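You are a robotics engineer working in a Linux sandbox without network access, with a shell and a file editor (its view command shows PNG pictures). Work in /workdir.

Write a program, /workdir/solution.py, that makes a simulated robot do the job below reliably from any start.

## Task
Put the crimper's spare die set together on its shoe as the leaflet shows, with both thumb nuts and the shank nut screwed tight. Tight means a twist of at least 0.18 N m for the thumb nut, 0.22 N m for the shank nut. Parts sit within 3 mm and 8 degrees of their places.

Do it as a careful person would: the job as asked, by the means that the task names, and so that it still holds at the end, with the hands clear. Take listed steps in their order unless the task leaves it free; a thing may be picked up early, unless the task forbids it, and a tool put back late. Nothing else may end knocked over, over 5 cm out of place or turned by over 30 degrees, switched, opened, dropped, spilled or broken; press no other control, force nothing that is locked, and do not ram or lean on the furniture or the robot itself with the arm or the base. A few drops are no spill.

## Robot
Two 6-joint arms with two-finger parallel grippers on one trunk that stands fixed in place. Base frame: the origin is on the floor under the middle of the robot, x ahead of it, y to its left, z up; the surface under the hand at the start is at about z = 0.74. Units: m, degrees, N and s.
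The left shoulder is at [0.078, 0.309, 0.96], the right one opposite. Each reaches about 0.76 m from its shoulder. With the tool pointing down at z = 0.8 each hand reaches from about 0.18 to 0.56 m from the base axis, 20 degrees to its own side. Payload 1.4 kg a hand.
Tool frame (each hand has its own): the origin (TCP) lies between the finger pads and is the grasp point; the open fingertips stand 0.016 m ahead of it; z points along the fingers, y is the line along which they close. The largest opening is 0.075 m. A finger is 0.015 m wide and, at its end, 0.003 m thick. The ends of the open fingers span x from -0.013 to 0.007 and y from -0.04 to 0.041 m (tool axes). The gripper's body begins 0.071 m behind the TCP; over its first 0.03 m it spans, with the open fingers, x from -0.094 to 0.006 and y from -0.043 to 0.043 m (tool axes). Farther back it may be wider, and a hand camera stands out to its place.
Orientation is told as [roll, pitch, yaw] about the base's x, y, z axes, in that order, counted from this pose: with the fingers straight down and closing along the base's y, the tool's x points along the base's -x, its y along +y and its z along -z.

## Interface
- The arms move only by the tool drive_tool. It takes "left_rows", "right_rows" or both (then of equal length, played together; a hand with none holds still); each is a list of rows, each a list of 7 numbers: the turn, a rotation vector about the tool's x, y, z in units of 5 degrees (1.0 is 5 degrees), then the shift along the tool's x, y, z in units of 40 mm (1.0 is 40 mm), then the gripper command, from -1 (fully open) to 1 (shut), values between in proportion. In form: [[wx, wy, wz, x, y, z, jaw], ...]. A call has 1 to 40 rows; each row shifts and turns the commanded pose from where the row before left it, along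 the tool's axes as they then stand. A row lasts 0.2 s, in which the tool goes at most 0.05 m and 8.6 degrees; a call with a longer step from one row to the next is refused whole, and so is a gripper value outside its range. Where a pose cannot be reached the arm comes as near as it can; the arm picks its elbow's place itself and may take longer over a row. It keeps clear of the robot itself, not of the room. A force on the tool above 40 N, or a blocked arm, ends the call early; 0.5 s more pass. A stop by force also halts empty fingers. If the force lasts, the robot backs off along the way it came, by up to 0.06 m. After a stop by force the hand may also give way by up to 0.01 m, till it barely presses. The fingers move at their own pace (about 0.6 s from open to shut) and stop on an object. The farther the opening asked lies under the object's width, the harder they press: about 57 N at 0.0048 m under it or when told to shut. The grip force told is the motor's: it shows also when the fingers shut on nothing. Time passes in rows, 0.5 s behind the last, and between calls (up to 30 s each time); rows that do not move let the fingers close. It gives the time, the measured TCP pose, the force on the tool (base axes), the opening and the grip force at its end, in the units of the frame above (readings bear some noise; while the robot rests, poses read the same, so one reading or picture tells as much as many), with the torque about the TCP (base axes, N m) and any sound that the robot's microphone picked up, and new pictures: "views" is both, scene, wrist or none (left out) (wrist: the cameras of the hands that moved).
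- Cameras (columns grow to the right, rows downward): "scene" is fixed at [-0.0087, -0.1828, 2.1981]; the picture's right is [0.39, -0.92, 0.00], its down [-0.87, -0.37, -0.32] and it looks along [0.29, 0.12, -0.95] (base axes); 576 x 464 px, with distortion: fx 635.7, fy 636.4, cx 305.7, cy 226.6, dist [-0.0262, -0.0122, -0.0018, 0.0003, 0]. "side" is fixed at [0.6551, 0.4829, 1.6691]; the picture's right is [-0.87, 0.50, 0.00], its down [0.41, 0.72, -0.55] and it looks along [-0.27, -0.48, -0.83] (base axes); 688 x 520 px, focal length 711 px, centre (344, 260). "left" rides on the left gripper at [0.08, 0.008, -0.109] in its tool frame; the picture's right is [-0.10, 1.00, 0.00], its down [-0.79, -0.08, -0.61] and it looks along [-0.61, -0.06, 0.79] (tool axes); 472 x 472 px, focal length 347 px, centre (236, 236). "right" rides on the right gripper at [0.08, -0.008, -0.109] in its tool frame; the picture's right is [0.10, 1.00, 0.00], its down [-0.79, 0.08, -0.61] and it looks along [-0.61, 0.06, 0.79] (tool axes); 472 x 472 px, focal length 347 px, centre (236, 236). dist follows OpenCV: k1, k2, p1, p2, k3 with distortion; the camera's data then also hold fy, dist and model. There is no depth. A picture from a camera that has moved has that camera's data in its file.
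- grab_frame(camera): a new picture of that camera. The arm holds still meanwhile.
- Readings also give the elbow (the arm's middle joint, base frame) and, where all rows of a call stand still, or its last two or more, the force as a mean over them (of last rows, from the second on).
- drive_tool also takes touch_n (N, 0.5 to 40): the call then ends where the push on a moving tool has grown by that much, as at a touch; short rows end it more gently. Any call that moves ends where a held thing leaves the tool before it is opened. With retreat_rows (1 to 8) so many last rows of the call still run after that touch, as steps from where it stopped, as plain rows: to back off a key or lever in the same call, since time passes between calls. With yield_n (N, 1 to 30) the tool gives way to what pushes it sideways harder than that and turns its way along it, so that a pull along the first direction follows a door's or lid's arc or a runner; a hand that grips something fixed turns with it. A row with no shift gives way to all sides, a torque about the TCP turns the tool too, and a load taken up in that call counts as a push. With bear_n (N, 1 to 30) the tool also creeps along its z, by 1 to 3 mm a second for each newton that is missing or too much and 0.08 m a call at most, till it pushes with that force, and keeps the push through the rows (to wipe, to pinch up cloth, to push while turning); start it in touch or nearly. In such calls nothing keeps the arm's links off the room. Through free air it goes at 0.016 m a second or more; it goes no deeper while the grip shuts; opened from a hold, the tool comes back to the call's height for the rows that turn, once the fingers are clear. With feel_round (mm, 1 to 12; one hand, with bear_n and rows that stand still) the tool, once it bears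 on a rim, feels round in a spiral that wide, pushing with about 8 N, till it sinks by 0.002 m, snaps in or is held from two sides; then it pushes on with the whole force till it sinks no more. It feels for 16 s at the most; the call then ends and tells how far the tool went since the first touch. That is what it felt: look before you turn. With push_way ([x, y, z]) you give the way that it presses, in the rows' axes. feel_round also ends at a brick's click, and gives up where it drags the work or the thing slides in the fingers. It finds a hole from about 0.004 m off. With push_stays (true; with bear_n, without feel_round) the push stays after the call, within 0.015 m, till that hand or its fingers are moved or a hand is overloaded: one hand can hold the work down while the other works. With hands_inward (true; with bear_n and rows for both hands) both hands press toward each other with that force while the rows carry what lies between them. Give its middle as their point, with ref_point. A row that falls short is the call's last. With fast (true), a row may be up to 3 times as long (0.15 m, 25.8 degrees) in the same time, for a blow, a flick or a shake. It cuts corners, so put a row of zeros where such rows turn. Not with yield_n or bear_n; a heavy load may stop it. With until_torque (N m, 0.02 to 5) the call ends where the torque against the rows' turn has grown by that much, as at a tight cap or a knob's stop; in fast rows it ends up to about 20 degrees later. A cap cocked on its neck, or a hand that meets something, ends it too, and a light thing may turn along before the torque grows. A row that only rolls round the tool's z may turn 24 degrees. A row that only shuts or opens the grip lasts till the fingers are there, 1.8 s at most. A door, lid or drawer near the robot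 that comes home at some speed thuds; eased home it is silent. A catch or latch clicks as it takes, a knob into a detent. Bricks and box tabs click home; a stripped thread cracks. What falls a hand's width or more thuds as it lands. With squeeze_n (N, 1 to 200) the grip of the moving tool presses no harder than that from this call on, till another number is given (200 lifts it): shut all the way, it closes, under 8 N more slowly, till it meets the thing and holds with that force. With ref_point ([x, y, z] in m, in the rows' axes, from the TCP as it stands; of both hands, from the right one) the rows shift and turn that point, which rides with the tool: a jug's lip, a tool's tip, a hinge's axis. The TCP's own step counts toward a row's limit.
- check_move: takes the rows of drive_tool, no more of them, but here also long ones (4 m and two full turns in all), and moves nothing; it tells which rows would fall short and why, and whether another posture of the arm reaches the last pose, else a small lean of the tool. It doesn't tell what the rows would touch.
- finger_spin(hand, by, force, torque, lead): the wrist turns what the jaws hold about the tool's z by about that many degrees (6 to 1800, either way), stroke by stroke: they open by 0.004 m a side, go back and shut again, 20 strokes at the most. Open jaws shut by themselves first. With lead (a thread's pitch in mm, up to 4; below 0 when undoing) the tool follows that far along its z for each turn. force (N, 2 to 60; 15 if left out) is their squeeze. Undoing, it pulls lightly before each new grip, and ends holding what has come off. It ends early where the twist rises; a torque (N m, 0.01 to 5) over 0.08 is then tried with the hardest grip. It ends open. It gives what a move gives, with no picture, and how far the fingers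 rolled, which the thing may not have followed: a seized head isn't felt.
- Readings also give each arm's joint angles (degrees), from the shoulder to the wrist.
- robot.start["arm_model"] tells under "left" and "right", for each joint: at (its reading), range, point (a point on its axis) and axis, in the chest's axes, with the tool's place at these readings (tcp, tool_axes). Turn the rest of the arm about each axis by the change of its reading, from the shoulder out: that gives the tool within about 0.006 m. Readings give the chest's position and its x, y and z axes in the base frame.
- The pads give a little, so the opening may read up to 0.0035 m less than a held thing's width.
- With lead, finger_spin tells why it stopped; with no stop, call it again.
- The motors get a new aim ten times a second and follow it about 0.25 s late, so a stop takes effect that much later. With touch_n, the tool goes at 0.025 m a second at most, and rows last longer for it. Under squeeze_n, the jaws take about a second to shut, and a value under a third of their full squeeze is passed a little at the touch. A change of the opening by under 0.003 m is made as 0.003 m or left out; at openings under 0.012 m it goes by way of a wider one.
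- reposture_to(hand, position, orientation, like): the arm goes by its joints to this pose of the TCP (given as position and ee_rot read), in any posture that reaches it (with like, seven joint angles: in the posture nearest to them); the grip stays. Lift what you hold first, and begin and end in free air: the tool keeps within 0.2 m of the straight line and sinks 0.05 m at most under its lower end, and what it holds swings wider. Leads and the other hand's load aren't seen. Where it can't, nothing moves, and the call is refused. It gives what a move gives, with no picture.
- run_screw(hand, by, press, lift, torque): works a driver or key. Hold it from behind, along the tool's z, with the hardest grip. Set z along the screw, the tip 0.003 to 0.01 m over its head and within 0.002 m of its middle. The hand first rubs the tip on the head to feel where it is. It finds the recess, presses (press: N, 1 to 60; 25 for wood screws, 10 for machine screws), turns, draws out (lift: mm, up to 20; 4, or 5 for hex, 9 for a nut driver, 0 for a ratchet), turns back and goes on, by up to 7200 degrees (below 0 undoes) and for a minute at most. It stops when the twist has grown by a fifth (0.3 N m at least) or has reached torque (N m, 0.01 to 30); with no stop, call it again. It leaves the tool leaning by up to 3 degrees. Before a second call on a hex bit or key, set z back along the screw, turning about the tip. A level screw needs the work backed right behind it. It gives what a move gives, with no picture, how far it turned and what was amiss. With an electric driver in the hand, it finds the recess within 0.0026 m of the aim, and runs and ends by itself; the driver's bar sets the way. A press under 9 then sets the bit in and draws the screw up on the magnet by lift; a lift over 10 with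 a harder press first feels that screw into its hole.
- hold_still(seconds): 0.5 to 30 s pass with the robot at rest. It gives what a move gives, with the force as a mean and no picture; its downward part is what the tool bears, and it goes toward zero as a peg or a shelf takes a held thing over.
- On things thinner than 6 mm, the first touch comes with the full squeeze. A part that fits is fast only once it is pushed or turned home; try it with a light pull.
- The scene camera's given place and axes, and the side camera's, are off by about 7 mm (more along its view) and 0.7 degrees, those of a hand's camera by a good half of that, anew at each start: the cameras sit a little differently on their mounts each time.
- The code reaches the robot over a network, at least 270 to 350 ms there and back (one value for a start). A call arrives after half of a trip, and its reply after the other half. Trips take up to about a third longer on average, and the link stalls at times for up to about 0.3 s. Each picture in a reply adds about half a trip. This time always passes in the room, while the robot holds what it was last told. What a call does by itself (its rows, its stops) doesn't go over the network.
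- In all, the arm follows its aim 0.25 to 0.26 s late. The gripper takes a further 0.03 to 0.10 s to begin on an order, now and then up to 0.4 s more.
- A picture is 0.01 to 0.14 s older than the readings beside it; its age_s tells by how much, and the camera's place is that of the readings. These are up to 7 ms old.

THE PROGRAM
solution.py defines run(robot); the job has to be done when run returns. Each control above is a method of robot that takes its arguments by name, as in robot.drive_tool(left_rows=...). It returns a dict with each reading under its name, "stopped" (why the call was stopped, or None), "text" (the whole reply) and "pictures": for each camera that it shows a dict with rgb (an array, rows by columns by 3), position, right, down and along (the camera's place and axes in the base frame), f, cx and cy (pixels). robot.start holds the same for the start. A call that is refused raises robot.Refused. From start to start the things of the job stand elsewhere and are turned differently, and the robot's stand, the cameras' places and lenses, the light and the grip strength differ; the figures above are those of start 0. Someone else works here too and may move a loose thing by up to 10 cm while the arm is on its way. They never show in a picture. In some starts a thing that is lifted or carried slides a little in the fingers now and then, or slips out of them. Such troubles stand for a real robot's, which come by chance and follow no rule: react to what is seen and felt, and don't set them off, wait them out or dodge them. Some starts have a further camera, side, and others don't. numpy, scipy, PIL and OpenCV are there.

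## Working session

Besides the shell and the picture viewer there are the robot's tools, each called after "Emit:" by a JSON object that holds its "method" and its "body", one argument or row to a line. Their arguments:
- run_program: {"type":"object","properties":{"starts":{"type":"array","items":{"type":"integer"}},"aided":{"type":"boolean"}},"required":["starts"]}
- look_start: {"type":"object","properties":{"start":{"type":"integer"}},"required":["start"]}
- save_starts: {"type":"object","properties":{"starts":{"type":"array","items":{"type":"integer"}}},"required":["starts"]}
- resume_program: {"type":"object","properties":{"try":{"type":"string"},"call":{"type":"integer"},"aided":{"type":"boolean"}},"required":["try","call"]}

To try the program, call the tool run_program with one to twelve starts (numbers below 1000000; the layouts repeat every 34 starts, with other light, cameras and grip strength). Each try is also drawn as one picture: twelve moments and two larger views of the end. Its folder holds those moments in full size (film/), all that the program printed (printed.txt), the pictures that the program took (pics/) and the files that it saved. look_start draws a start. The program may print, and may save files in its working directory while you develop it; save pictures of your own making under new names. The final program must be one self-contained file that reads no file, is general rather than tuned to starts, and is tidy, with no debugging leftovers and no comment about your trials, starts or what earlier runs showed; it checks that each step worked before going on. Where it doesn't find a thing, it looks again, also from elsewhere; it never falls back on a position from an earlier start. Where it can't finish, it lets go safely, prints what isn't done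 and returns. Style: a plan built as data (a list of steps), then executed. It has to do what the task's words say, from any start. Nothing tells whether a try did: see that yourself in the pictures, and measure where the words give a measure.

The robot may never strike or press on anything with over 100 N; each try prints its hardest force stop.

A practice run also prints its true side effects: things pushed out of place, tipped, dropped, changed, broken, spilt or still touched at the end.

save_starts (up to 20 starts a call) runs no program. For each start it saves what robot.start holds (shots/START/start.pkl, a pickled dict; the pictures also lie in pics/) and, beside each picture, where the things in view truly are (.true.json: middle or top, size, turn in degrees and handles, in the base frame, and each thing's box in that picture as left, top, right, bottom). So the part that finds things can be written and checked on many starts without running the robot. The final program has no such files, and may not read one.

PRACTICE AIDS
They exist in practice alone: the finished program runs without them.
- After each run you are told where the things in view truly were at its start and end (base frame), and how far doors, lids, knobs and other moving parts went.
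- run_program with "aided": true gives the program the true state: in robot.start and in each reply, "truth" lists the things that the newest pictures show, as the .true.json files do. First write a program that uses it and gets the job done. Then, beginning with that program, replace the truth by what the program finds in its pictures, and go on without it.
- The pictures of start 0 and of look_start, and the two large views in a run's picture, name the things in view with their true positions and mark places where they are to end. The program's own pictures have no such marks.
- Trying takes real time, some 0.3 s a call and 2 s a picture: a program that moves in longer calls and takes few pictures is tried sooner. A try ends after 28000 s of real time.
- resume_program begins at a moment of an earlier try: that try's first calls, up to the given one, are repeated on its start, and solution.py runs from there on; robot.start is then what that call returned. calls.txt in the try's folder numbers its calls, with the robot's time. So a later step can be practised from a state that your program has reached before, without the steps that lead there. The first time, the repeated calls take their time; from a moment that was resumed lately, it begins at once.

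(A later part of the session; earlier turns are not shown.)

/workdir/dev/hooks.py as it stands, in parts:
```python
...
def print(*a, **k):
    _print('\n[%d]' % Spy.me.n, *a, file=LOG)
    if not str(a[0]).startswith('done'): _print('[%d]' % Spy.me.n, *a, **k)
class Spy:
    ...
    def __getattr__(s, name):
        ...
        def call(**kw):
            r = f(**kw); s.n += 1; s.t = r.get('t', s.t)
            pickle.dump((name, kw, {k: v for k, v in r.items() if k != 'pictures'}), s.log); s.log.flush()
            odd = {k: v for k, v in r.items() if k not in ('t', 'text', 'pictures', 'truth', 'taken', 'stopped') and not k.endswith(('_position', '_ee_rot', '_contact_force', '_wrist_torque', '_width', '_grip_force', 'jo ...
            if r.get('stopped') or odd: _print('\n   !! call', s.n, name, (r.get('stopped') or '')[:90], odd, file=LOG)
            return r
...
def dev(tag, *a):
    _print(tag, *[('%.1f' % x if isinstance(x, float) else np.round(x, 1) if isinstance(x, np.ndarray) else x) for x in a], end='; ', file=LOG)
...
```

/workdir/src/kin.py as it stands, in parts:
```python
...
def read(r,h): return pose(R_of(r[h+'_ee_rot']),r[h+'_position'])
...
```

```bash
cd /workdir && sed -i "s/not k.startswith(('chest', 'stopped'))/not k.startswith(('chest', 'stop'))/" dev/hooks.py; cat > tmp/lg.py <<'EOF'
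import sys,re,glob
d=glob.glob('/workdir/runs/%s_start%s'%tuple(sys.argv[1].split('_')))[0]
t=open(d+'/dev.txt').read(); t=re.sub(r"\n   !! call \d+ \w+  \{'stops so far[^}]*\}\n",'',t); t=re.sub(r'\n+','\n',t); t=re.sub(r'\[ +','[',t); t=re.sub(r' +',' ',t)
t=t.replace('; the commanded pose is now the measured one','').replace('; the commanded pose is now the','').replace('(the readings are from after the stop)','')
a,b=(int(sys.argv[2]),int(sys.argv[3])) if len(sys.argv)>3 else (0,10**9); w=int(sys.argv[4]) if len(sys.argv)>4 else 400; n=0
for l in t.split('\n'):
    m=re.match(r'\[(\d+)\]| !! call (\d+)',l)
    if m: n=int(m.group(1) or m.group(2))
    if a<=n<=b: print(l[:w])
EOF
python tmp/lg.py 020_29 160 410 260
```

```text
[160] place direct cost 1.0 drop 4.5 width 24.1 slid [2.8 0.1 0.7 0. 0.4 0.1]; over [0.5 0.1 10.1 -0.9 0.5 0.4]; in 0 4.4; sits 0.6 5.0 0.5; take [0.5 5.5 -0.1]; 
z 6.0; end -119.8 23.8 [-2.2 -4.8 -1. ] 4.2; take [0.5 4.8 -1. ]; 
z 6.0; end -119.7 23.5 [-2.3 -4.4 -1.7] 2.0; take [1.7 4.6 0.4]; 
z 5.2; end -120.0 21.4 [-4.6 -8.3 -1.5] 0.8; take [-1.4 5.4 3.9]; 
z 5.2; end -119.2 0.0 [8. 8.6 4.8] -1.0; take [0.5 4.1 -0.8]; 
z 4.7; end -120.3 23.8 [-2.1 -3.8 -2.2] 5.4; take [-2.5 5.5 4.4]; 
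z 4.7; end -119.4 0.7 [8. 6.5 5.5] 4.0; take [-0.1 3.6 0.5]; 
z 4.2; end -120.0 23.5 [-1.4 -2.3 -3. ] 1.1; take [-3.2 5.8 4.5]; 
z 4.2; end -119.0 0.0 [6.5 9.8 5.2] 0.9; take [-0.1 3.9 -0.3]; 
z 3.7; end -120.1 23.5 [-1.6 -2.4 -3.8] 2.4; take [-2.8 6.3 4.7]; 
z 3.7; end -119.0 0.0 [6.4 9.6 5.3] 0.1; take [-0.4 3.5 0.3]; 
z 3.2; end -119.7 23.5 [-1.4 -2.4 -4.5] 2.2; take [-2.5 6.3 4.7]; 
z 3.2; end -119.4 0.0 [6.2 9.9 5.4] -5.0; take [-3.7 4.4 5.5]; 
z 2.8; end -119.1 0.0 [4.7 10.3 6.1] 0.1; take [-5.1 5.2 5.2]; 
z 2.8; end -118.9 0.0 [3.8 10.9 6.1] 4.1; take [-1.7 4. -0.9]; 
z 2.7; end -119.5 24.1 [-1.9 -2.3 -5.4] 1.3; take [-4.8 6.7 5. ]; 
z 2.7; end -118.8 0.0 [5.3 11.4 5.8] 3.0; take [-4.7 5.5 5.6]; 
z 2.2; end -118.7 0.0 [3.3 10.7 6.4] 4.0; take [-4.4 5.4 5.2]; 
z 2.2; end -118.8 0.0 [3.5 11.6 6.5] 3.0; take [-2.6 4.4 -0.4]; 
z 2.2; end -119.4 23.8 [-1.8 -2.3 -6.4] -3.8; take [-5.4 6.9 5. ]; 
z 2.2; end -118.8 0.7 [4.3 8.9 6.1] 3.0; take [-5.1 5.4 5.5]; 
z 1.6; end -118.6 0.0 [2.8 10.9 6.6] 2.9; take [-6.2 4.9 5.7]; 
z 1.6; end -118.8 0.0 [1.1 11.3 6.6] -0.0; take [-5. 4.4 5.8]; 
z 1.6; end -118.4 0.0 [1.4 9.6 6.7] 2.0; take [-6.3 5.2 5.6]; 
z 1.6; end -118.4 0.0 [1.7 10.8 6.8] 7.0; take [-6.6 5.1 5.7]; 
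z 1.6; end -118.2 0.0 [1. 10.1 6.6] 1.0; take [-4.8 4.9 5.6]; 
z 1.6; end -118.2 0.0 [0.9 10.6 6.7] -0.1; take [-6.6 5.6 6. ]; 
z 1.6; end -118.3 0.0 [0.3 10.7 6.8] 2.0; take [-6.8 5.3 6. ]; 
z 1.6; end -118.3 0.0 [0.2 9.4 7. ] 7.1; take [-6.5 4.7 5.9]; 
z 1.6; end -117.8 0.0 [0.1 9.7 7.1] -0.9; take [-6.2 4.7 5.8]; 
z 1.6; end -118.1 0.0 [-0.7 9.7 7. ] 1.0; take [-7.5 4.9 6. ]; 
z 1.6; end -117.7 0.0 [-1.4 10.6 7. ] 1.0; 
[406] thumb nut tight on the left stud: the thumb nut does not come tight
sits 0.5 1.6 0.6; take [-7.7 7.3 6.2]; 
z 1.5; end -117.1 0.0 [5.4 19.3 0.7] 7.2; take [-7. 5.9 6.2]; 
z 1.5; end -117.9 0.0 [-1.1 11.3 7. ] 1.0; take [-8.7 6.4 6.1]; 
z 1.5; end -117.5 0.0 [-1.3 11.3 7.2] 6.0; take [-7.8 5.4 6.1]; 
z 1.5; end -117.2 0.0 [7.3 18.6 0.3] 3.0; take [-8. 6.6 5.9]; 
z 1.5; end -117.5 0.0 [-1.1 11.6 7.3] 3.0; take [-9. 7. 6.2]; 
z 1.5; end -117.1 0.0 [6.7 18.8 0.8] 2.2; take [-9.2 6.2 5.9]; 
z 1.4; end -117.0 0.0 [4.6 19.3 1.1] 3.1; take [-8.5 7.1 6. ]; 
z 1.4; end -116.6 0.0 [5.9 18.8 0.8] 4.1; take [-8.2 6.6 6.1]; 
z 1.3; end -116.6 0.0 [3.8 19. 1.5] 4.9; take [-9.7 7.8 5.9]; 
z 1.3; end -116.7 0.0 [6. 18.9 1.2] 7.0; take [-8.2 7.6 6.3]; 
z 1.2; end -116.8 0.0 [3.4 19.2 1.7] 1.8; take [-8.9 8.1 6.2]; 
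z 1.2; end -116.2 0.0 [5.2 18.7 1.5] 1.1; take [-8.6 8.3 5.9]; 
z 1.1; end -116.4 0.0 [3. 19. 2.2] 7.0; take [-9.7 8.7 6.3]; 
z 1.1; end -116.3 0.0 [2.8 18.8 2.1] 1.0; take [-8.5 7.9 6. ]; 
z 1.1; end -116.4 0.0 [3.6 18.7 2.4] 6.0; take [-9.9 9.2 6.1]; 
z 1.1; end -116.1 0.0 [4. 18.8 2.2] 3.9; take [-10.8 9.7 6.1]; 
z 1.0; end -116.2 0.0 [1.2 19.2 2.3] 2.0; take [-9.4 9.1 6.1]; 
z 1.0; end -116.0 0.0 [1.9 18.8 2.5] 3.1; take [-9.4 9. 6.1]; 
z 0.9; end -116.4 0.0 [2.3 18.4 3. ] 3.0; take [-9. 9.3 6. ]; 
z 0.9; end -116.3 0.0 [-0.7 19.1 2.4] 1.0; take [-8.7 9.7 5.9]; 
z 0.8; end -115.7 0.0 [0.1 19.1 2.6] -1.0; take [-10.1 10. 6.1]; 
z 0.8; end -115.9 0.0 [-1. 18.8 2.6] -0.1; take [-10.4 10.5 6.4]; 
z 0.8; end -115.6 0.0 [-0.9 19. 2.7] -1.1; take [-10.5 10.7 6.3]; 
z 0.8; end -115.9 0.0 [-0.8 19.1 3. ] 1.0; 
```

```bash
cd /workdir && ls && wc -l parts/*.py
```

```text
build.py
dev
parts
pics
runs
shots
solution.py
src
start0
tmp
  149 parts/10_geometry.py
  210 parts/20_shapes.py
  120 parts/25_kinds.py
  218 parts/30_pictures.py
  132 parts/40_estimate.py
  166 parts/50_arm.py
   86 parts/55_terrain.py
  114 parts/60_world.py
  187 parts/65_finder.py
  144 parts/70_planner.py
   65 parts/75_routes.py
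  121 parts/78_scout.py
  178 parts/80_worker.py
  116 parts/85_screwing.py
  109 parts/90_plan.py
 2115 total
```

```bash
cd /workdir && cat parts/50_arm.py parts/85_screwing.py
```

```text
# ------------------------------------------------------------------ arms

def axes_pose(shot):
    u, _, vt = np.linalg.svd(np.c_[shot["right"], shot["down"], shot["along"]])
    return pose(u @ vt, shot["position"])


def read_pose(reply, side):
    R = Rotation.from_euler("xyz", reply[side + "_ee_rot"], degrees=True).as_matrix() @ FINGERS_DOWN
    return pose(R, reply[side + "_position"])


class Arm:
    """Drives one arm along paths of true joint angles.

    Its joints are springs with friction, so the commanded pose leads the wanted one by what friction,
    the load and any push take up, and by a trim for what the arm was last found to be off.
    """

    OPEN = 0.075
    FRICTION = np.array([0.23, 0.7, 0.42, 0.35, 0.36, 0.36]) * DEG
    STIFFNESS = np.array([80, 80, 80, 10, 10, 10.0])
    NIMBLE = np.array([0, 0, 0, 1, 1, 0])

    def __init__(self, robot, side, filter):
        self.robot, self.side, self.filter = robot, side, filter
        self.reply, self.held, self.pinch, self.calibrated = robot.start, None, None, False
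        self.opening, self.width = self.OPEN, robot.start[side + "_width"]
        self.joints = filter.add(Joints(side, inverse(side, read_pose(self.reply, side))), Joints.PRIOR)
        self.camera = filter.add(Frame())
        mount = invert(read_pose(self.reply, side)) @ axes_pose(robot.start["pictures"][side])
        filter.attach(self.camera, self.joints, mount, recast(spread((3, 3, 7), 0.3), mount[:3, :3]))
        self._start_afresh()

    def _start_afresh(self):
        self.command, self.sure = read_pose(self.reply, self.side), False
        self.goal, self.lead, self.trim = self.joints.reading, np.zeros(6), np.zeros(6)

    def make_sure(self):
        """Set the commanded pose outright, so that it is known again."""
        if not self.sure:
            angles = Rotation.from_matrix(self.command[:3, :3] @ FINGERS_DOWN).as_euler("xyz", degrees=True)
            self.note(self.robot.reposture_to(hand=self.side, position=self.command[:3, 3].tolist(),
                                              orientation=angles.tolist()))
            self.sure = True

    @property
    def pose(self):
        return self.joints.pose

    @property
    def wanted(self):
        return self.joints.true(self.goal, self.joints.heading)

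    @property
    def gripping(self):
        return self.width / MM > self.pinch.width - 4.5

    def solve(self, T, margin=1.0):
        """True joint angles for the tool at T, or None if that is not within reach by margin degrees."""
        q = inverse(self.side, T)
        if q is not None:
            reading = self.joints.reading_for(q)
            if (np.minimum(reading - JOINT_LOW, JOINT_HIGH - reading) > margin * DEG).all():
                return q
        return None

    def reach(self, T):
        q = self.solve(T)
        if q is None:
            raise Trouble(f"the {self.side} arm does not reach")
        return q

    def _rows_to(self, reading, push, twist):
        """Rows that hold the arm at reading, pressing down by push (N) and turning left by twist (N m)."""
        T, points, axes = chain(self.side, reading)
        weight = self.held.kind.weight if self.held else 0.0
        torques = np.cross(axes, T[:3, 3] - points)[:, 2] * (weight - push) + axes[:, 2] * twist
        q = reading + self.FRICTION * self.lead + self.trim + torques / self.STIFFNESS
        step = gap(forward(self.side, np.clip(q, JOINT_LOW, JOINT_HIGH)), self.command)
        count = int(max(length(step[:3]) / 0.048, length(step[3:]) / (8.3 * DEG))) + 1
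        rows = []
        for _ in range(count):
            back = self.command[:3, :3].T
            rows.append([*(back @ step[3:] / count / (5 * DEG)), *(back @ step[:3] / count / 0.04),
                         1 - 2 * self.opening / self.OPEN])
            self.command = nudge(self.command, step / count)
        self.goal = reading
        return [[float(value) for value in row] for row in rows]

    def rows(self, path, pace=1.0, push=0.0, twist=0.0):
        """Rows through the joint angles of path; at pace 1 the tool goes about 0.2 m a second."""
        rows = []
        for end in path:
            start = self.wanted
            step = gap(forward(self.side, end), forward(self.side, start))
            size = max(length(step[:3]) / 0.04, length(step[3:]) / (7 * DEG), max(abs(end - start)) / (8 * DEG))
            moving = abs(end - start) > 0.06 * DEG
            self.lead[moving] = self.joints.heading[moving] = np.sign(end - start)[moving]
            for q in np.linspace(start, end, int(size / pace) + 2)[1:]:
                rows += self._rows_to(self.joints.reading_for(q, self.joints.heading), push, twist)
        return rows

    def pause(self, count=1):
        return [[0.0] * 6 + [float(1 - 2 * self.opening / self.OPEN)]] * count

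    def fingers(self, opening):
        self.opening = min(opening, self.OPEN)
        return self.pause()

    def relax(self):
        """Rows that stop any push and leave the arm where it is."""
        self.lead, self.trim = np.zeros(6), np.zeros(6)
        return self._rows_to(self.joints.reading, self.held.kind.weight if self.held else 0.0, 0.0)

    def attempt(self, rows, **options):
        """Play rows; gives the reason if they were cut short."""
        for first in range(0, len(rows), 40):
            self.note(self.robot.drive_tool(**{self.side + "_rows": rows[first:first + 40]}, views="none", **options))
            if self.reply["stopped"] or any("out of reach" in key for key in self.reply):
                self._start_afresh()
                return self.reply["stopped"] or "out of reach"
        return None

    def drive(self, rows, **options):
        reason = self.attempt(rows, **options)
        if reason:
            raise Trouble(f"the {self.side} arm stopped: {reason}")

    def note(self, reply):
        self.reply, self.width = reply, reply[self.side + "_width"]
        reading = inverse(self.side, read_pose(reply, self.side))
        self.filter.moved(self.joints, self.joints.reading if reading is None else reading)

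    def move(self, path, pace=1.0, learn=0.0):
        """Go through free air, and add the share learn of what the arm is then off to the trim."""
        self.drive(self.rows(path, pace) + self.pause())
        self.trim = np.clip(self.trim + learn * (self.goal - self.joints.reading), -2.5 * DEG, 2.5 * DEG)

    @property
    def tip(self):
        """The point that is steered, in the tool's frame: the foot of what is held, or else the TCP."""
        return self.held.T[:3, 3] if self.held else np.zeros(3)

    def inch(self, shift):
        """Shift the tip a little on the level, by the joints that stick least."""
        T, points, axes = chain(self.side, self.joints.q)
        levers = np.cross(axes, apply(T, self.tip) - points)[:, :2].T
        step = self.NIMBLE * (np.linalg.pinv(levers * self.NIMBLE) @ shift)
        turning = (step * self.lead <= 0) & (abs(step) > 0.05 * DEG)
        self.trim = np.where(turning, self.joints.reading + step - self.goal, self.trim + 0.8 * step)
        self.lead[turning] = self.joints.heading[turning] = np.sign(step)[turning]
        self.drive(self._rows_to(self.goal, 0.0, 0.0) + self.pause())

    def picture(self):
        """A picture with the fingers masked; the first ones tell how the camera sits on the hand."""
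        picture = Picture(self.robot.grab_frame(camera=self.side)["pictures"][self.side])
        if not self.calibrated:
            match = picture.locate(fingers_shape(self.width), *self.filter.expect(self.joints, self.camera))
            self.calibrated = match.support > 0.68
            if self.calibrated:
                self.filter.update(self.joints, self.camera, match)
        picture.free = ~picture.silhouette(fingers_shape(self.width), invert(self.camera.T), 2)
        return picture


# ------------------------------------------------------------------ screwing

class Screwer:
    """Turns a nut that stands on its thread, stroke by stroke, about the upright through it."""

    OVERLAP, SPARE, LIFT = {"thumb nut": (14, 6.5), "shank nut": (23, 11)}, 6, 10

    def __init__(self, worker, nut, seat):
        self.worker, self.world, self.nut, self.seat = worker, worker.world, nut, seat
        self.pinch = nut.kind.pinches[0]
        self.opening = (self.pinch.width + 2 * self.SPARE) * MM
        self.arm, self.tilt, self.first, self.last = self._best_sweep()

    def tool(self, heading, tilt):
        top, overlap = self.OVERLAP[self.nut.kind.name]
        R = tool_axes(heading, tilt)
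        return pose(R, self.nut.pose[:3, 3] + (Z * (top - overlap) - R @ (tilt / 15, 0, FINGERTIP)) * MM)

    def _best_sweep(self):
        """The arm, tilt and headings that give long strokes without much tilt."""
        terrain, hand, sweeps = self.world.terrain(without=self.nut), hand_at(self.opening), []
        for arm, tilt in itertools.product(self.world.arms, range(0, 51, 10)):
            def works(heading):
                qs = [arm.solve(raised(self.tool(heading, tilt), height), 5) for height in (6, -4, 30)]
                return (all(q is not None and Planner.strain(arm, q) < 2 for q in qs)
                        and terrain.room(arm.side, qs[0], hand) >= 3)

            for possible, run in itertools.groupby(range(150, -151, -10), works):
                headings = list(run)
                if possible:
                    extra = max(0, headings[0] - headings[-1] - 160) / 2
                    first, last = headings[0] - extra, headings[-1] + extra
                    sweeps.append((first - last - 1.2 * tilt, arm, tilt, first, last))
        best = max(sweeps, key=lambda sweep: sweep[0], default=None)
        if best is None or best[3] - best[4] < 20:
            raise Trouble(f"no room to turn the {self.nut.kind.name}")
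        return best[1:]

    def path(self, start, end, height=0.0):
        return [self.arm.reach(raised(self.tool(heading, self.tilt), height))
                for heading in np.linspace(start, end, int(abs(end - start) / 6.5) + 2)[1:]]

    def target(self):
        return self.tool(self.first, self.tilt)

    def sight(self):
        self.world.filter.loosen(self.nut, spread((0.05, 0.05, 0.5), 0.1))
        self.world.look(self.arm)

    @property
    def heading(self):
        across = self.arm.pose[:3, 1]
        return np.arctan2(-across[0], across[1]) / DEG

    @property
    def twist(self):
        """How hard the nut holds back, by the torque on the wrist's last joint."""
        along = self.arm.pose[:3, 2]
        return self.arm.reply[self.arm.side + "_wrist_torque"] @ along / along[2]

    def come_down(self, look):
        """Bring the open fingers down round the nut, at the first heading."""
        arm = self.arm
        arm.move([arm.reach(raised(self.target(), height)) for height in (12, 7)], 0.5, 0.6)
        if look:
            self.sight()
        self.worker.descend(arm, self.target, 7)
        dev('take', gap(arm.pose, self.target())[:3] / MM)

    def grip(self):
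        return self.arm.relax() + self.arm.pause() + self.arm.fingers(0.0) + self.arm.pause(2)

    def stroke(self):
        """Grip and turn; tells whether the nut held back."""
        arm = self.arm
        stopped = arm.attempt(self.grip() + arm.rows(self.path(self.first, self.last), 1.0, 1.0) + arm.pause(),
                              squeeze_n=30, until_torque=0.25)
        dev('end', self.heading, arm.width / MM, gap(arm.pose, self.tool(self.heading, self.tilt))[:3] / MM, self.twist * 100)
        return stopped

    def wring(self, torque):
        """Grip hard and turn by small steps; tells whether the nut held back with that torque."""
        arm = self.arm
        arm.drive(self.grip(), squeeze_n=200)
        start, strong = forward(arm.side, arm.wanted), 0
        about = shifted(*self.nut.pose[:3, 3])
        for angle in np.arange(3, min(self.first - self.last, 75), 3):
            arm.drive(arm.rows([arm.reach(about @ turned(Z, -angle) @ invert(about) @ start)], 1.0, 1.0) + arm.pause(2))
            dev('w', self.heading, self.twist * 100)
            strong = strong + 1 if self.twist > torque else 0
            if strong == 2:
                return arm.gripping
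        return False

    def go_back(self):
        arm, heading = self.arm, self.heading
        rows = arm.relax() + arm.pause() + arm.fingers(self.opening) + arm.pause()
        arm.drive(rows + arm.rows(self.path(heading, heading, 14)) + arm.rows(self.path(heading, self.first, 17)))

    def tighten(self, torque):
        arm, sweep = self.arm, self.first - self.last
        self.worker.travel(arm, arm.reach(raised(self.target(), 27)))
        arm.opening, arm.pinch = self.opening, self.pinch
        held_back = False
        for count in range(int(14 * 360 / sweep)):
            self.come_down(held_back or count % 2 == 0)
            dev('\nz', gap(self.nut.pose, self.seat.pose)[2] / MM)
            tight = held_back and self.wring(torque)
            held_back = not held_back and self.stroke()
            self.go_back()
            if tight:
                self.worker.rise(arm, 15)
                return self.sight()
        raise Trouble(f"the {self.nut.kind.name} does not come tight")
```

```bash
cd /workdir && cat parts/80_worker.py parts/90_plan.py
```

```text
# ------------------------------------------------------------------ handling

class Worker(Scout):
    """Picks parts up and puts them down."""

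    SWING = np.array([0.04, 0, 0, 0, 0.04, 0.06]) * DEG

    @staticmethod
    def rise(arm, mm, pace=0.4):
        """Go straight up as far as the arm reaches."""
        T = forward(arm.side, arm.wanted)
        path = (arm.solve(raised(T, height), 0) for height in np.linspace(0, mm, int(mm / 12) + 2)[1:])
        arm.move(list(itertools.takewhile(lambda q: q is not None, path)), pace)

    def glide(self, arm, target, height, within, sight):
        """Come down to height mm above target(), on a slant so that no joint has to turn back, and centre there."""
        def stage(above):
            return arm.reach(raised(target(), height + above)) - self.SWING * above

        arm.move([stage(20), stage(13)], 0.5, 0.6)
        sight()
        arm.move([stage(6)], 0.4, 0.5)
        arm.move([stage(0)], 0.4)
        sight()
        for _ in range(4):
            miss = (apply(target(), arm.tip) - apply(arm.pose, arm.tip))[:2]
            if length(miss) < within * MM:
                break
            arm.inch(miss)

    @staticmethod
    def descend(arm, target, height):
        """Bring the open fingers from height mm above target() down to it."""
        arm.move([arm.reach(raised(target(), each)) for each in np.linspace(height, 2, 3)[1:]], 0.4)
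        for _ in range(4):
            left = gap(arm.pose, target())[2] / MM
            if abs(left) < 1.2:
                break
            arm.move([arm.reach(raised(forward(arm.side, arm.wanted), -np.clip(left, -3, 3)))], 0.4)

    def pick(self, part, hold):
        arm, world, planned = hold.arm, self.world, part.pose
        in_part = hold.turn @ hold.grip.T

        def target():
            return part.pose @ in_part

        def sight():
            world.look(arm)
            step = gap(part.pose, planned)
            if not part.match or length(step[:3]) > 15 * MM or length(step[3:]) > 12 * DEG:
                raise Trouble(f"the {part.kind.name} is not where it was")

        fingertips = apply(target(), hand_at(hold.opening))[:, 2].min()
        clear = (apply(part.pose, part.shape.corners)[:, 2].max() - fingertips) / MM + 3
        spare = (hold.opening / MM - hold.grip.pinch.width) / 2
        self.travel(arm, arm.reach(raised(target(), clear + 30)))
        arm.opening = hold.opening
        sight()
        self.glide(arm, target, clear, min(spare / 3, 1.5), sight)
        self.descend(arm, target, clear)
        part.T = part.T @ hold.turn
        self.grasp(arm, part, hold.grip.pinch)
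        self.rise(arm, 40)
        self.check_hold(arm)

    def grasp(self, arm, part, pinch):
        """Shut the fingers on a part, which squares it up between them."""
        arm.pinch, spare = pinch, arm.opening
        arm.drive(arm.relax() + arm.pause() + arm.fingers(0.0) + arm.pause(2), squeeze_n=200)
        if not arm.gripping or arm.width / MM > pinch.width + 2:
            arm.drive(arm.fingers(spare) + arm.pause(2))
            raise Trouble(f"the {part.kind.name} is not between the fingers")
        T = invert(arm.pose) @ part.pose
        centre = np.array(pinch.centre) * MM
        across = np.cross(Y, np.cross(T[:3, 2], Y)) if pinch.round else Y
        now = T[:3, 2] if pinch.round else T[:3, :3] @ pinch.axis
        R = rotation(np.cross(now, across / length(across))) @ T[:3, :3]
        T = pose(R, apply(T, centre) * (1, 0, 1) - R @ centre)
        self.world.filter.attach(part, arm.joints, T, recast(spread((0.8, 0.3, 0.8), (1, 2, 1)), lever=-R @ centre))
        arm.held = part

    def check_hold(self, arm):
        """Look how the part sits in the fingers."""
        for _ in range(2):
            if arm.gripping:
                self.world.look(arm)
                if arm.held.match:
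                    return
        raise Trouble(f"the {arm.held.kind.name} has slipped")

    def release(self, arm, opening):
        part, rows = arm.held, arm.relax()
        self.world.put(part, part.pose, spread(1.5, 2))
        arm.held = None
        arm.drive(rows + arm.fingers(opening) + arm.pause(2))

    @staticmethod
    def stir(arm, T, radius, push):
        """Rows that circle once about T, pressing lightly."""
        angles = np.linspace(0, 2.5 * np.pi, 11)
        circle = [shifted(*(radius * MM * np.array([np.cos(a), np.sin(a)]))) @ T for a in angles] if radius else []
        return arm.rows([arm.reach(U) for U in [T, *circle, T]], 0.3, push) + arm.pause()

    def work_in(self, arm, target, lowest, radii):
        """Press the held part down to lowest mm above target(), stirring it where it sticks; gives its height."""
        def height():
            return gap(arm.pose, target())[2] / MM

        for radius in radii:
            before = np.inf
            while lowest + 1 < height() < before - 1.5:
                before = height()
                arm.drive(self.stir(arm, raised(target(), max(before - 7, lowest - 3)), radius, 1.0))
                dev('in', radius, height())
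        return height()

    def place(self, seat, hold):
        """Bring the held part over its seat and down into it, and let go."""
        arm, part = hold.arm, hold.arm.held

        def target():
            return seat.pose @ hold.turn @ invert(part.T)

        self.travel(arm, arm.reach(raised(target(), seat.entry + 27)))
        self.check_hold(arm)
        for _ in range(5):
            self.glide(arm, target, seat.entry + 3.5, seat.play, lambda: self.check_hold(arm))
            dev('over', gap(arm.pose, target()) / U6)
            height = self.work_in(arm, target, hold.drop, (0, 2, 3.5) if seat.entry else (0, 0))
            if height < max(seat.sunk, hold.drop + 1):
                break
            arm.drive(arm.relax())
            self.rise(arm, seat.entry + 16 - height)
        else:
            raise Trouble(f"the {part.kind.name} does not go in")
        self.release(arm, hold.opening)
        if seat.entry:
            self.world.put(part, seat.pose @ hold.turn, spread((0.7, 0.7, 4), (1.5, 1.5, 3)))
        self.rise(arm, 40)
        self.world.look(arm)

    def transfer(self, part, goal, failures):
        """Take a part to goal, or to the next stop on its way there."""
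        self.inspect(part)
        planner = Planner(self.world, part, failures)
        hold, seat = planner.first_transfer(goal)
        dev_plan(self, part, hold, seat is goal)
        self.pick(part, hold)
        seat, hold = planner.placing(hold.arm, seat)
        dev_plan(self, part, hold, seat is goal)
        self.place(seat, hold)

    def set_down(self, arm):
        """Lower what the arm holds onto free table by touch, however it sits in the fingers."""
        part = arm.held
        seat, hold = Planner(self.world, part).placing(arm, None)
        T = seat.pose @ hold.turn @ invert(part.T)
        self.travel(arm, arm.reach(raised(T, 30)))
        self.work_in(arm, lambda: T, -10, (0, 0))
        self.release(arm, hold.opening)
        part.known = False

    def recover(self):
        """Get the hands empty and up, after whatever went wrong."""
        for arm in list(self.busy):
            arm.drive(arm.relax() + arm.pause())
            if arm.held and arm.width > 2 * MM:
                self.set_down(arm)
            elif arm.held:
                below = arm.held.pose
                self.world.put(arm.held, raised(below, (TABLE - below[2, 3]) / MM), spread(30, 30))
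                arm.held.known, arm.held = False, None
            elif arm.opening < arm.width - 2 * MM:
                arm.drive(arm.fingers(arm.width + 12 * MM) + arm.pause(2))
            self.rise(arm, 40)


# ------------------------------------------------------------------ the job

@dataclass
class Step:
    """Seat a part at a point (mm) of the shoe or the plate, and screw it tight if a torque (N m) is given."""
    task: str
    part: Kind
    on: Kind
    at: tuple
    entry: float
    sunk: float
    drops: tuple = (0,)
    play: float = 1.0
    torque: float = 0.0


SIDES = (("left", -1), ("right", 1))
PLAN = [
    Step("die block in its pocket", BLOCK, SHOE, (0, DIE_LINE, 18), entry=6, sunk=2.5, play=0.7),
    *(Step(f"clamp on the {side} stud", CLAMP, SHOE, (sign * STUD_OFFSET, DIE_LINE, 24), entry=19, sunk=12, drops=(0, 8))
      for side, sign in SIDES),
    *(Step(f"thumb nut tight on the {side} stud", THUMB_NUT, SHOE, (sign * STUD_OFFSET, DIE_LINE, 34),
           entry=9, sunk=6.5, drops=(4.5,), torque=0.42) for side, sign in SIDES),
    Step("stop pin in the front hole", PIN, SHOE, (0, PIN_LINE, 11), entry=13, sunk=4, play=0.7),
    *(Step(f"pillar in the {side} hole", PILLAR, SHOE, (sign * PILLAR_OFFSET, DIE_LINE, 4), entry=20, sunk=4)
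      for side, sign in SIDES),
    *(Step(f"spring over the {side} pillar", SPRING, SHOE, (sign * PILLAR_OFFSET, DIE_LINE, 24),
           entry=73, sunk=20, drops=(0, 10)) for side, sign in SIDES),
    Step("punch plate on the pillars", PLATE, SHOE, (0, DIE_LINE, 69), entry=28, sunk=6),
    Step("punch through the boss", PUNCH, PLATE, (0, 0, -17), entry=37, sunk=5),
    Step("shank nut tight on the boss", SHANK_NUT, PLATE, (0, 0, 12), entry=18, sunk=9, drops=(6,), torque=0.48),
]


class Fitter(Worker):
    """Carries out the steps of the plan."""

    TRIES = 12

    def sits(self, part, seat, above):
        """Whether a picture shows the part in its seat, at most above mm too high."""
        aside, height, angle = part.kind.miss(part.pose, seat.pose)
        if aside < 6 and abs(height) < 15 and not part.match:
            self.inspect(part)
            aside, height, angle = part.kind.miss(part.pose, seat.pose)
        dev('sits', aside, height, angle)
        return aside < 2.5 and -2.5 < height < above and angle < 7.5

    def clear_around(self, part, failures):
        """Move one of the loose parts next to this one out of the way."""
        others = [thing for thing in self.world.things
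                  if thing.kind in PARTS and thing.known and not thing.seated and thing is not part]
        others.sort(key=lambda thing: np.linalg.norm(apply(thing.pose, thing.shape.points) - part.middle, axis=1).min())
        if others:
            self.transfer(others[failures % min(2, len(others))], None, failures)

    def advance(self, step, seat, failures):
        """Bring a step one move nearer to its end; tells whether it is done."""
        self.search(step.part)
        parts = [part for part in self.world.all(step.part) if part.known and not part.seated]
        if not parts:
            raise Lost(f"the {step.part.name} is not to be found")
        part = min(parts, key=lambda part: length(part.middle - seat.pose[:3, 3]))
        if not self.sits(part, seat, step.sunk + 2 if step.torque else 2.5):
            try:
                self.transfer(part, seat, failures)
            except Blocked:
                self.clear_around(part, failures)
            return False
        if step.torque:
            Screwer(self, part, seat).tighten(step.torque)
            if not self.sits(part, seat, 2.5):
                raise Trouble(f"the {step.part.name} is tight but not down")
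        part.seated = True
        return True

    def perform(self, step):
        seat = Seat(self.world.all(step.on)[0], shifted(*np.array(step.at) * MM), step.entry, step.sunk, step.drops, step.play)
        failures, trouble = 0, Trouble("it does not stay in its place")
        for _ in range(self.TRIES):
            try:
                if failures:
                    self.recover()
                if self.advance(step, seat, failures):
                    return
            except Lost:
                raise
            except (Trouble, self.world.robot.Refused) as error:
                failures, trouble = failures + 1, error
                print(f"{step.task}: {error}")
        raise trouble


def run(robot):
    fitter, left = Fitter(robot), list(PLAN)
    try:
        fitter.survey()
        while left:
            fitter.perform(left[0])
            print("done:", left.pop(0).task)
    except (Trouble, robot.Refused) as error:
        print(f"Stopped, because {error}.  Not done: {'; '.join(step.task for step in left)}.")
    try:
        fitter.recover()
        fitter.park()
    except (Trouble, robot.Refused) as error:
        print(f"The hands could not be put away, because {error}.")
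```

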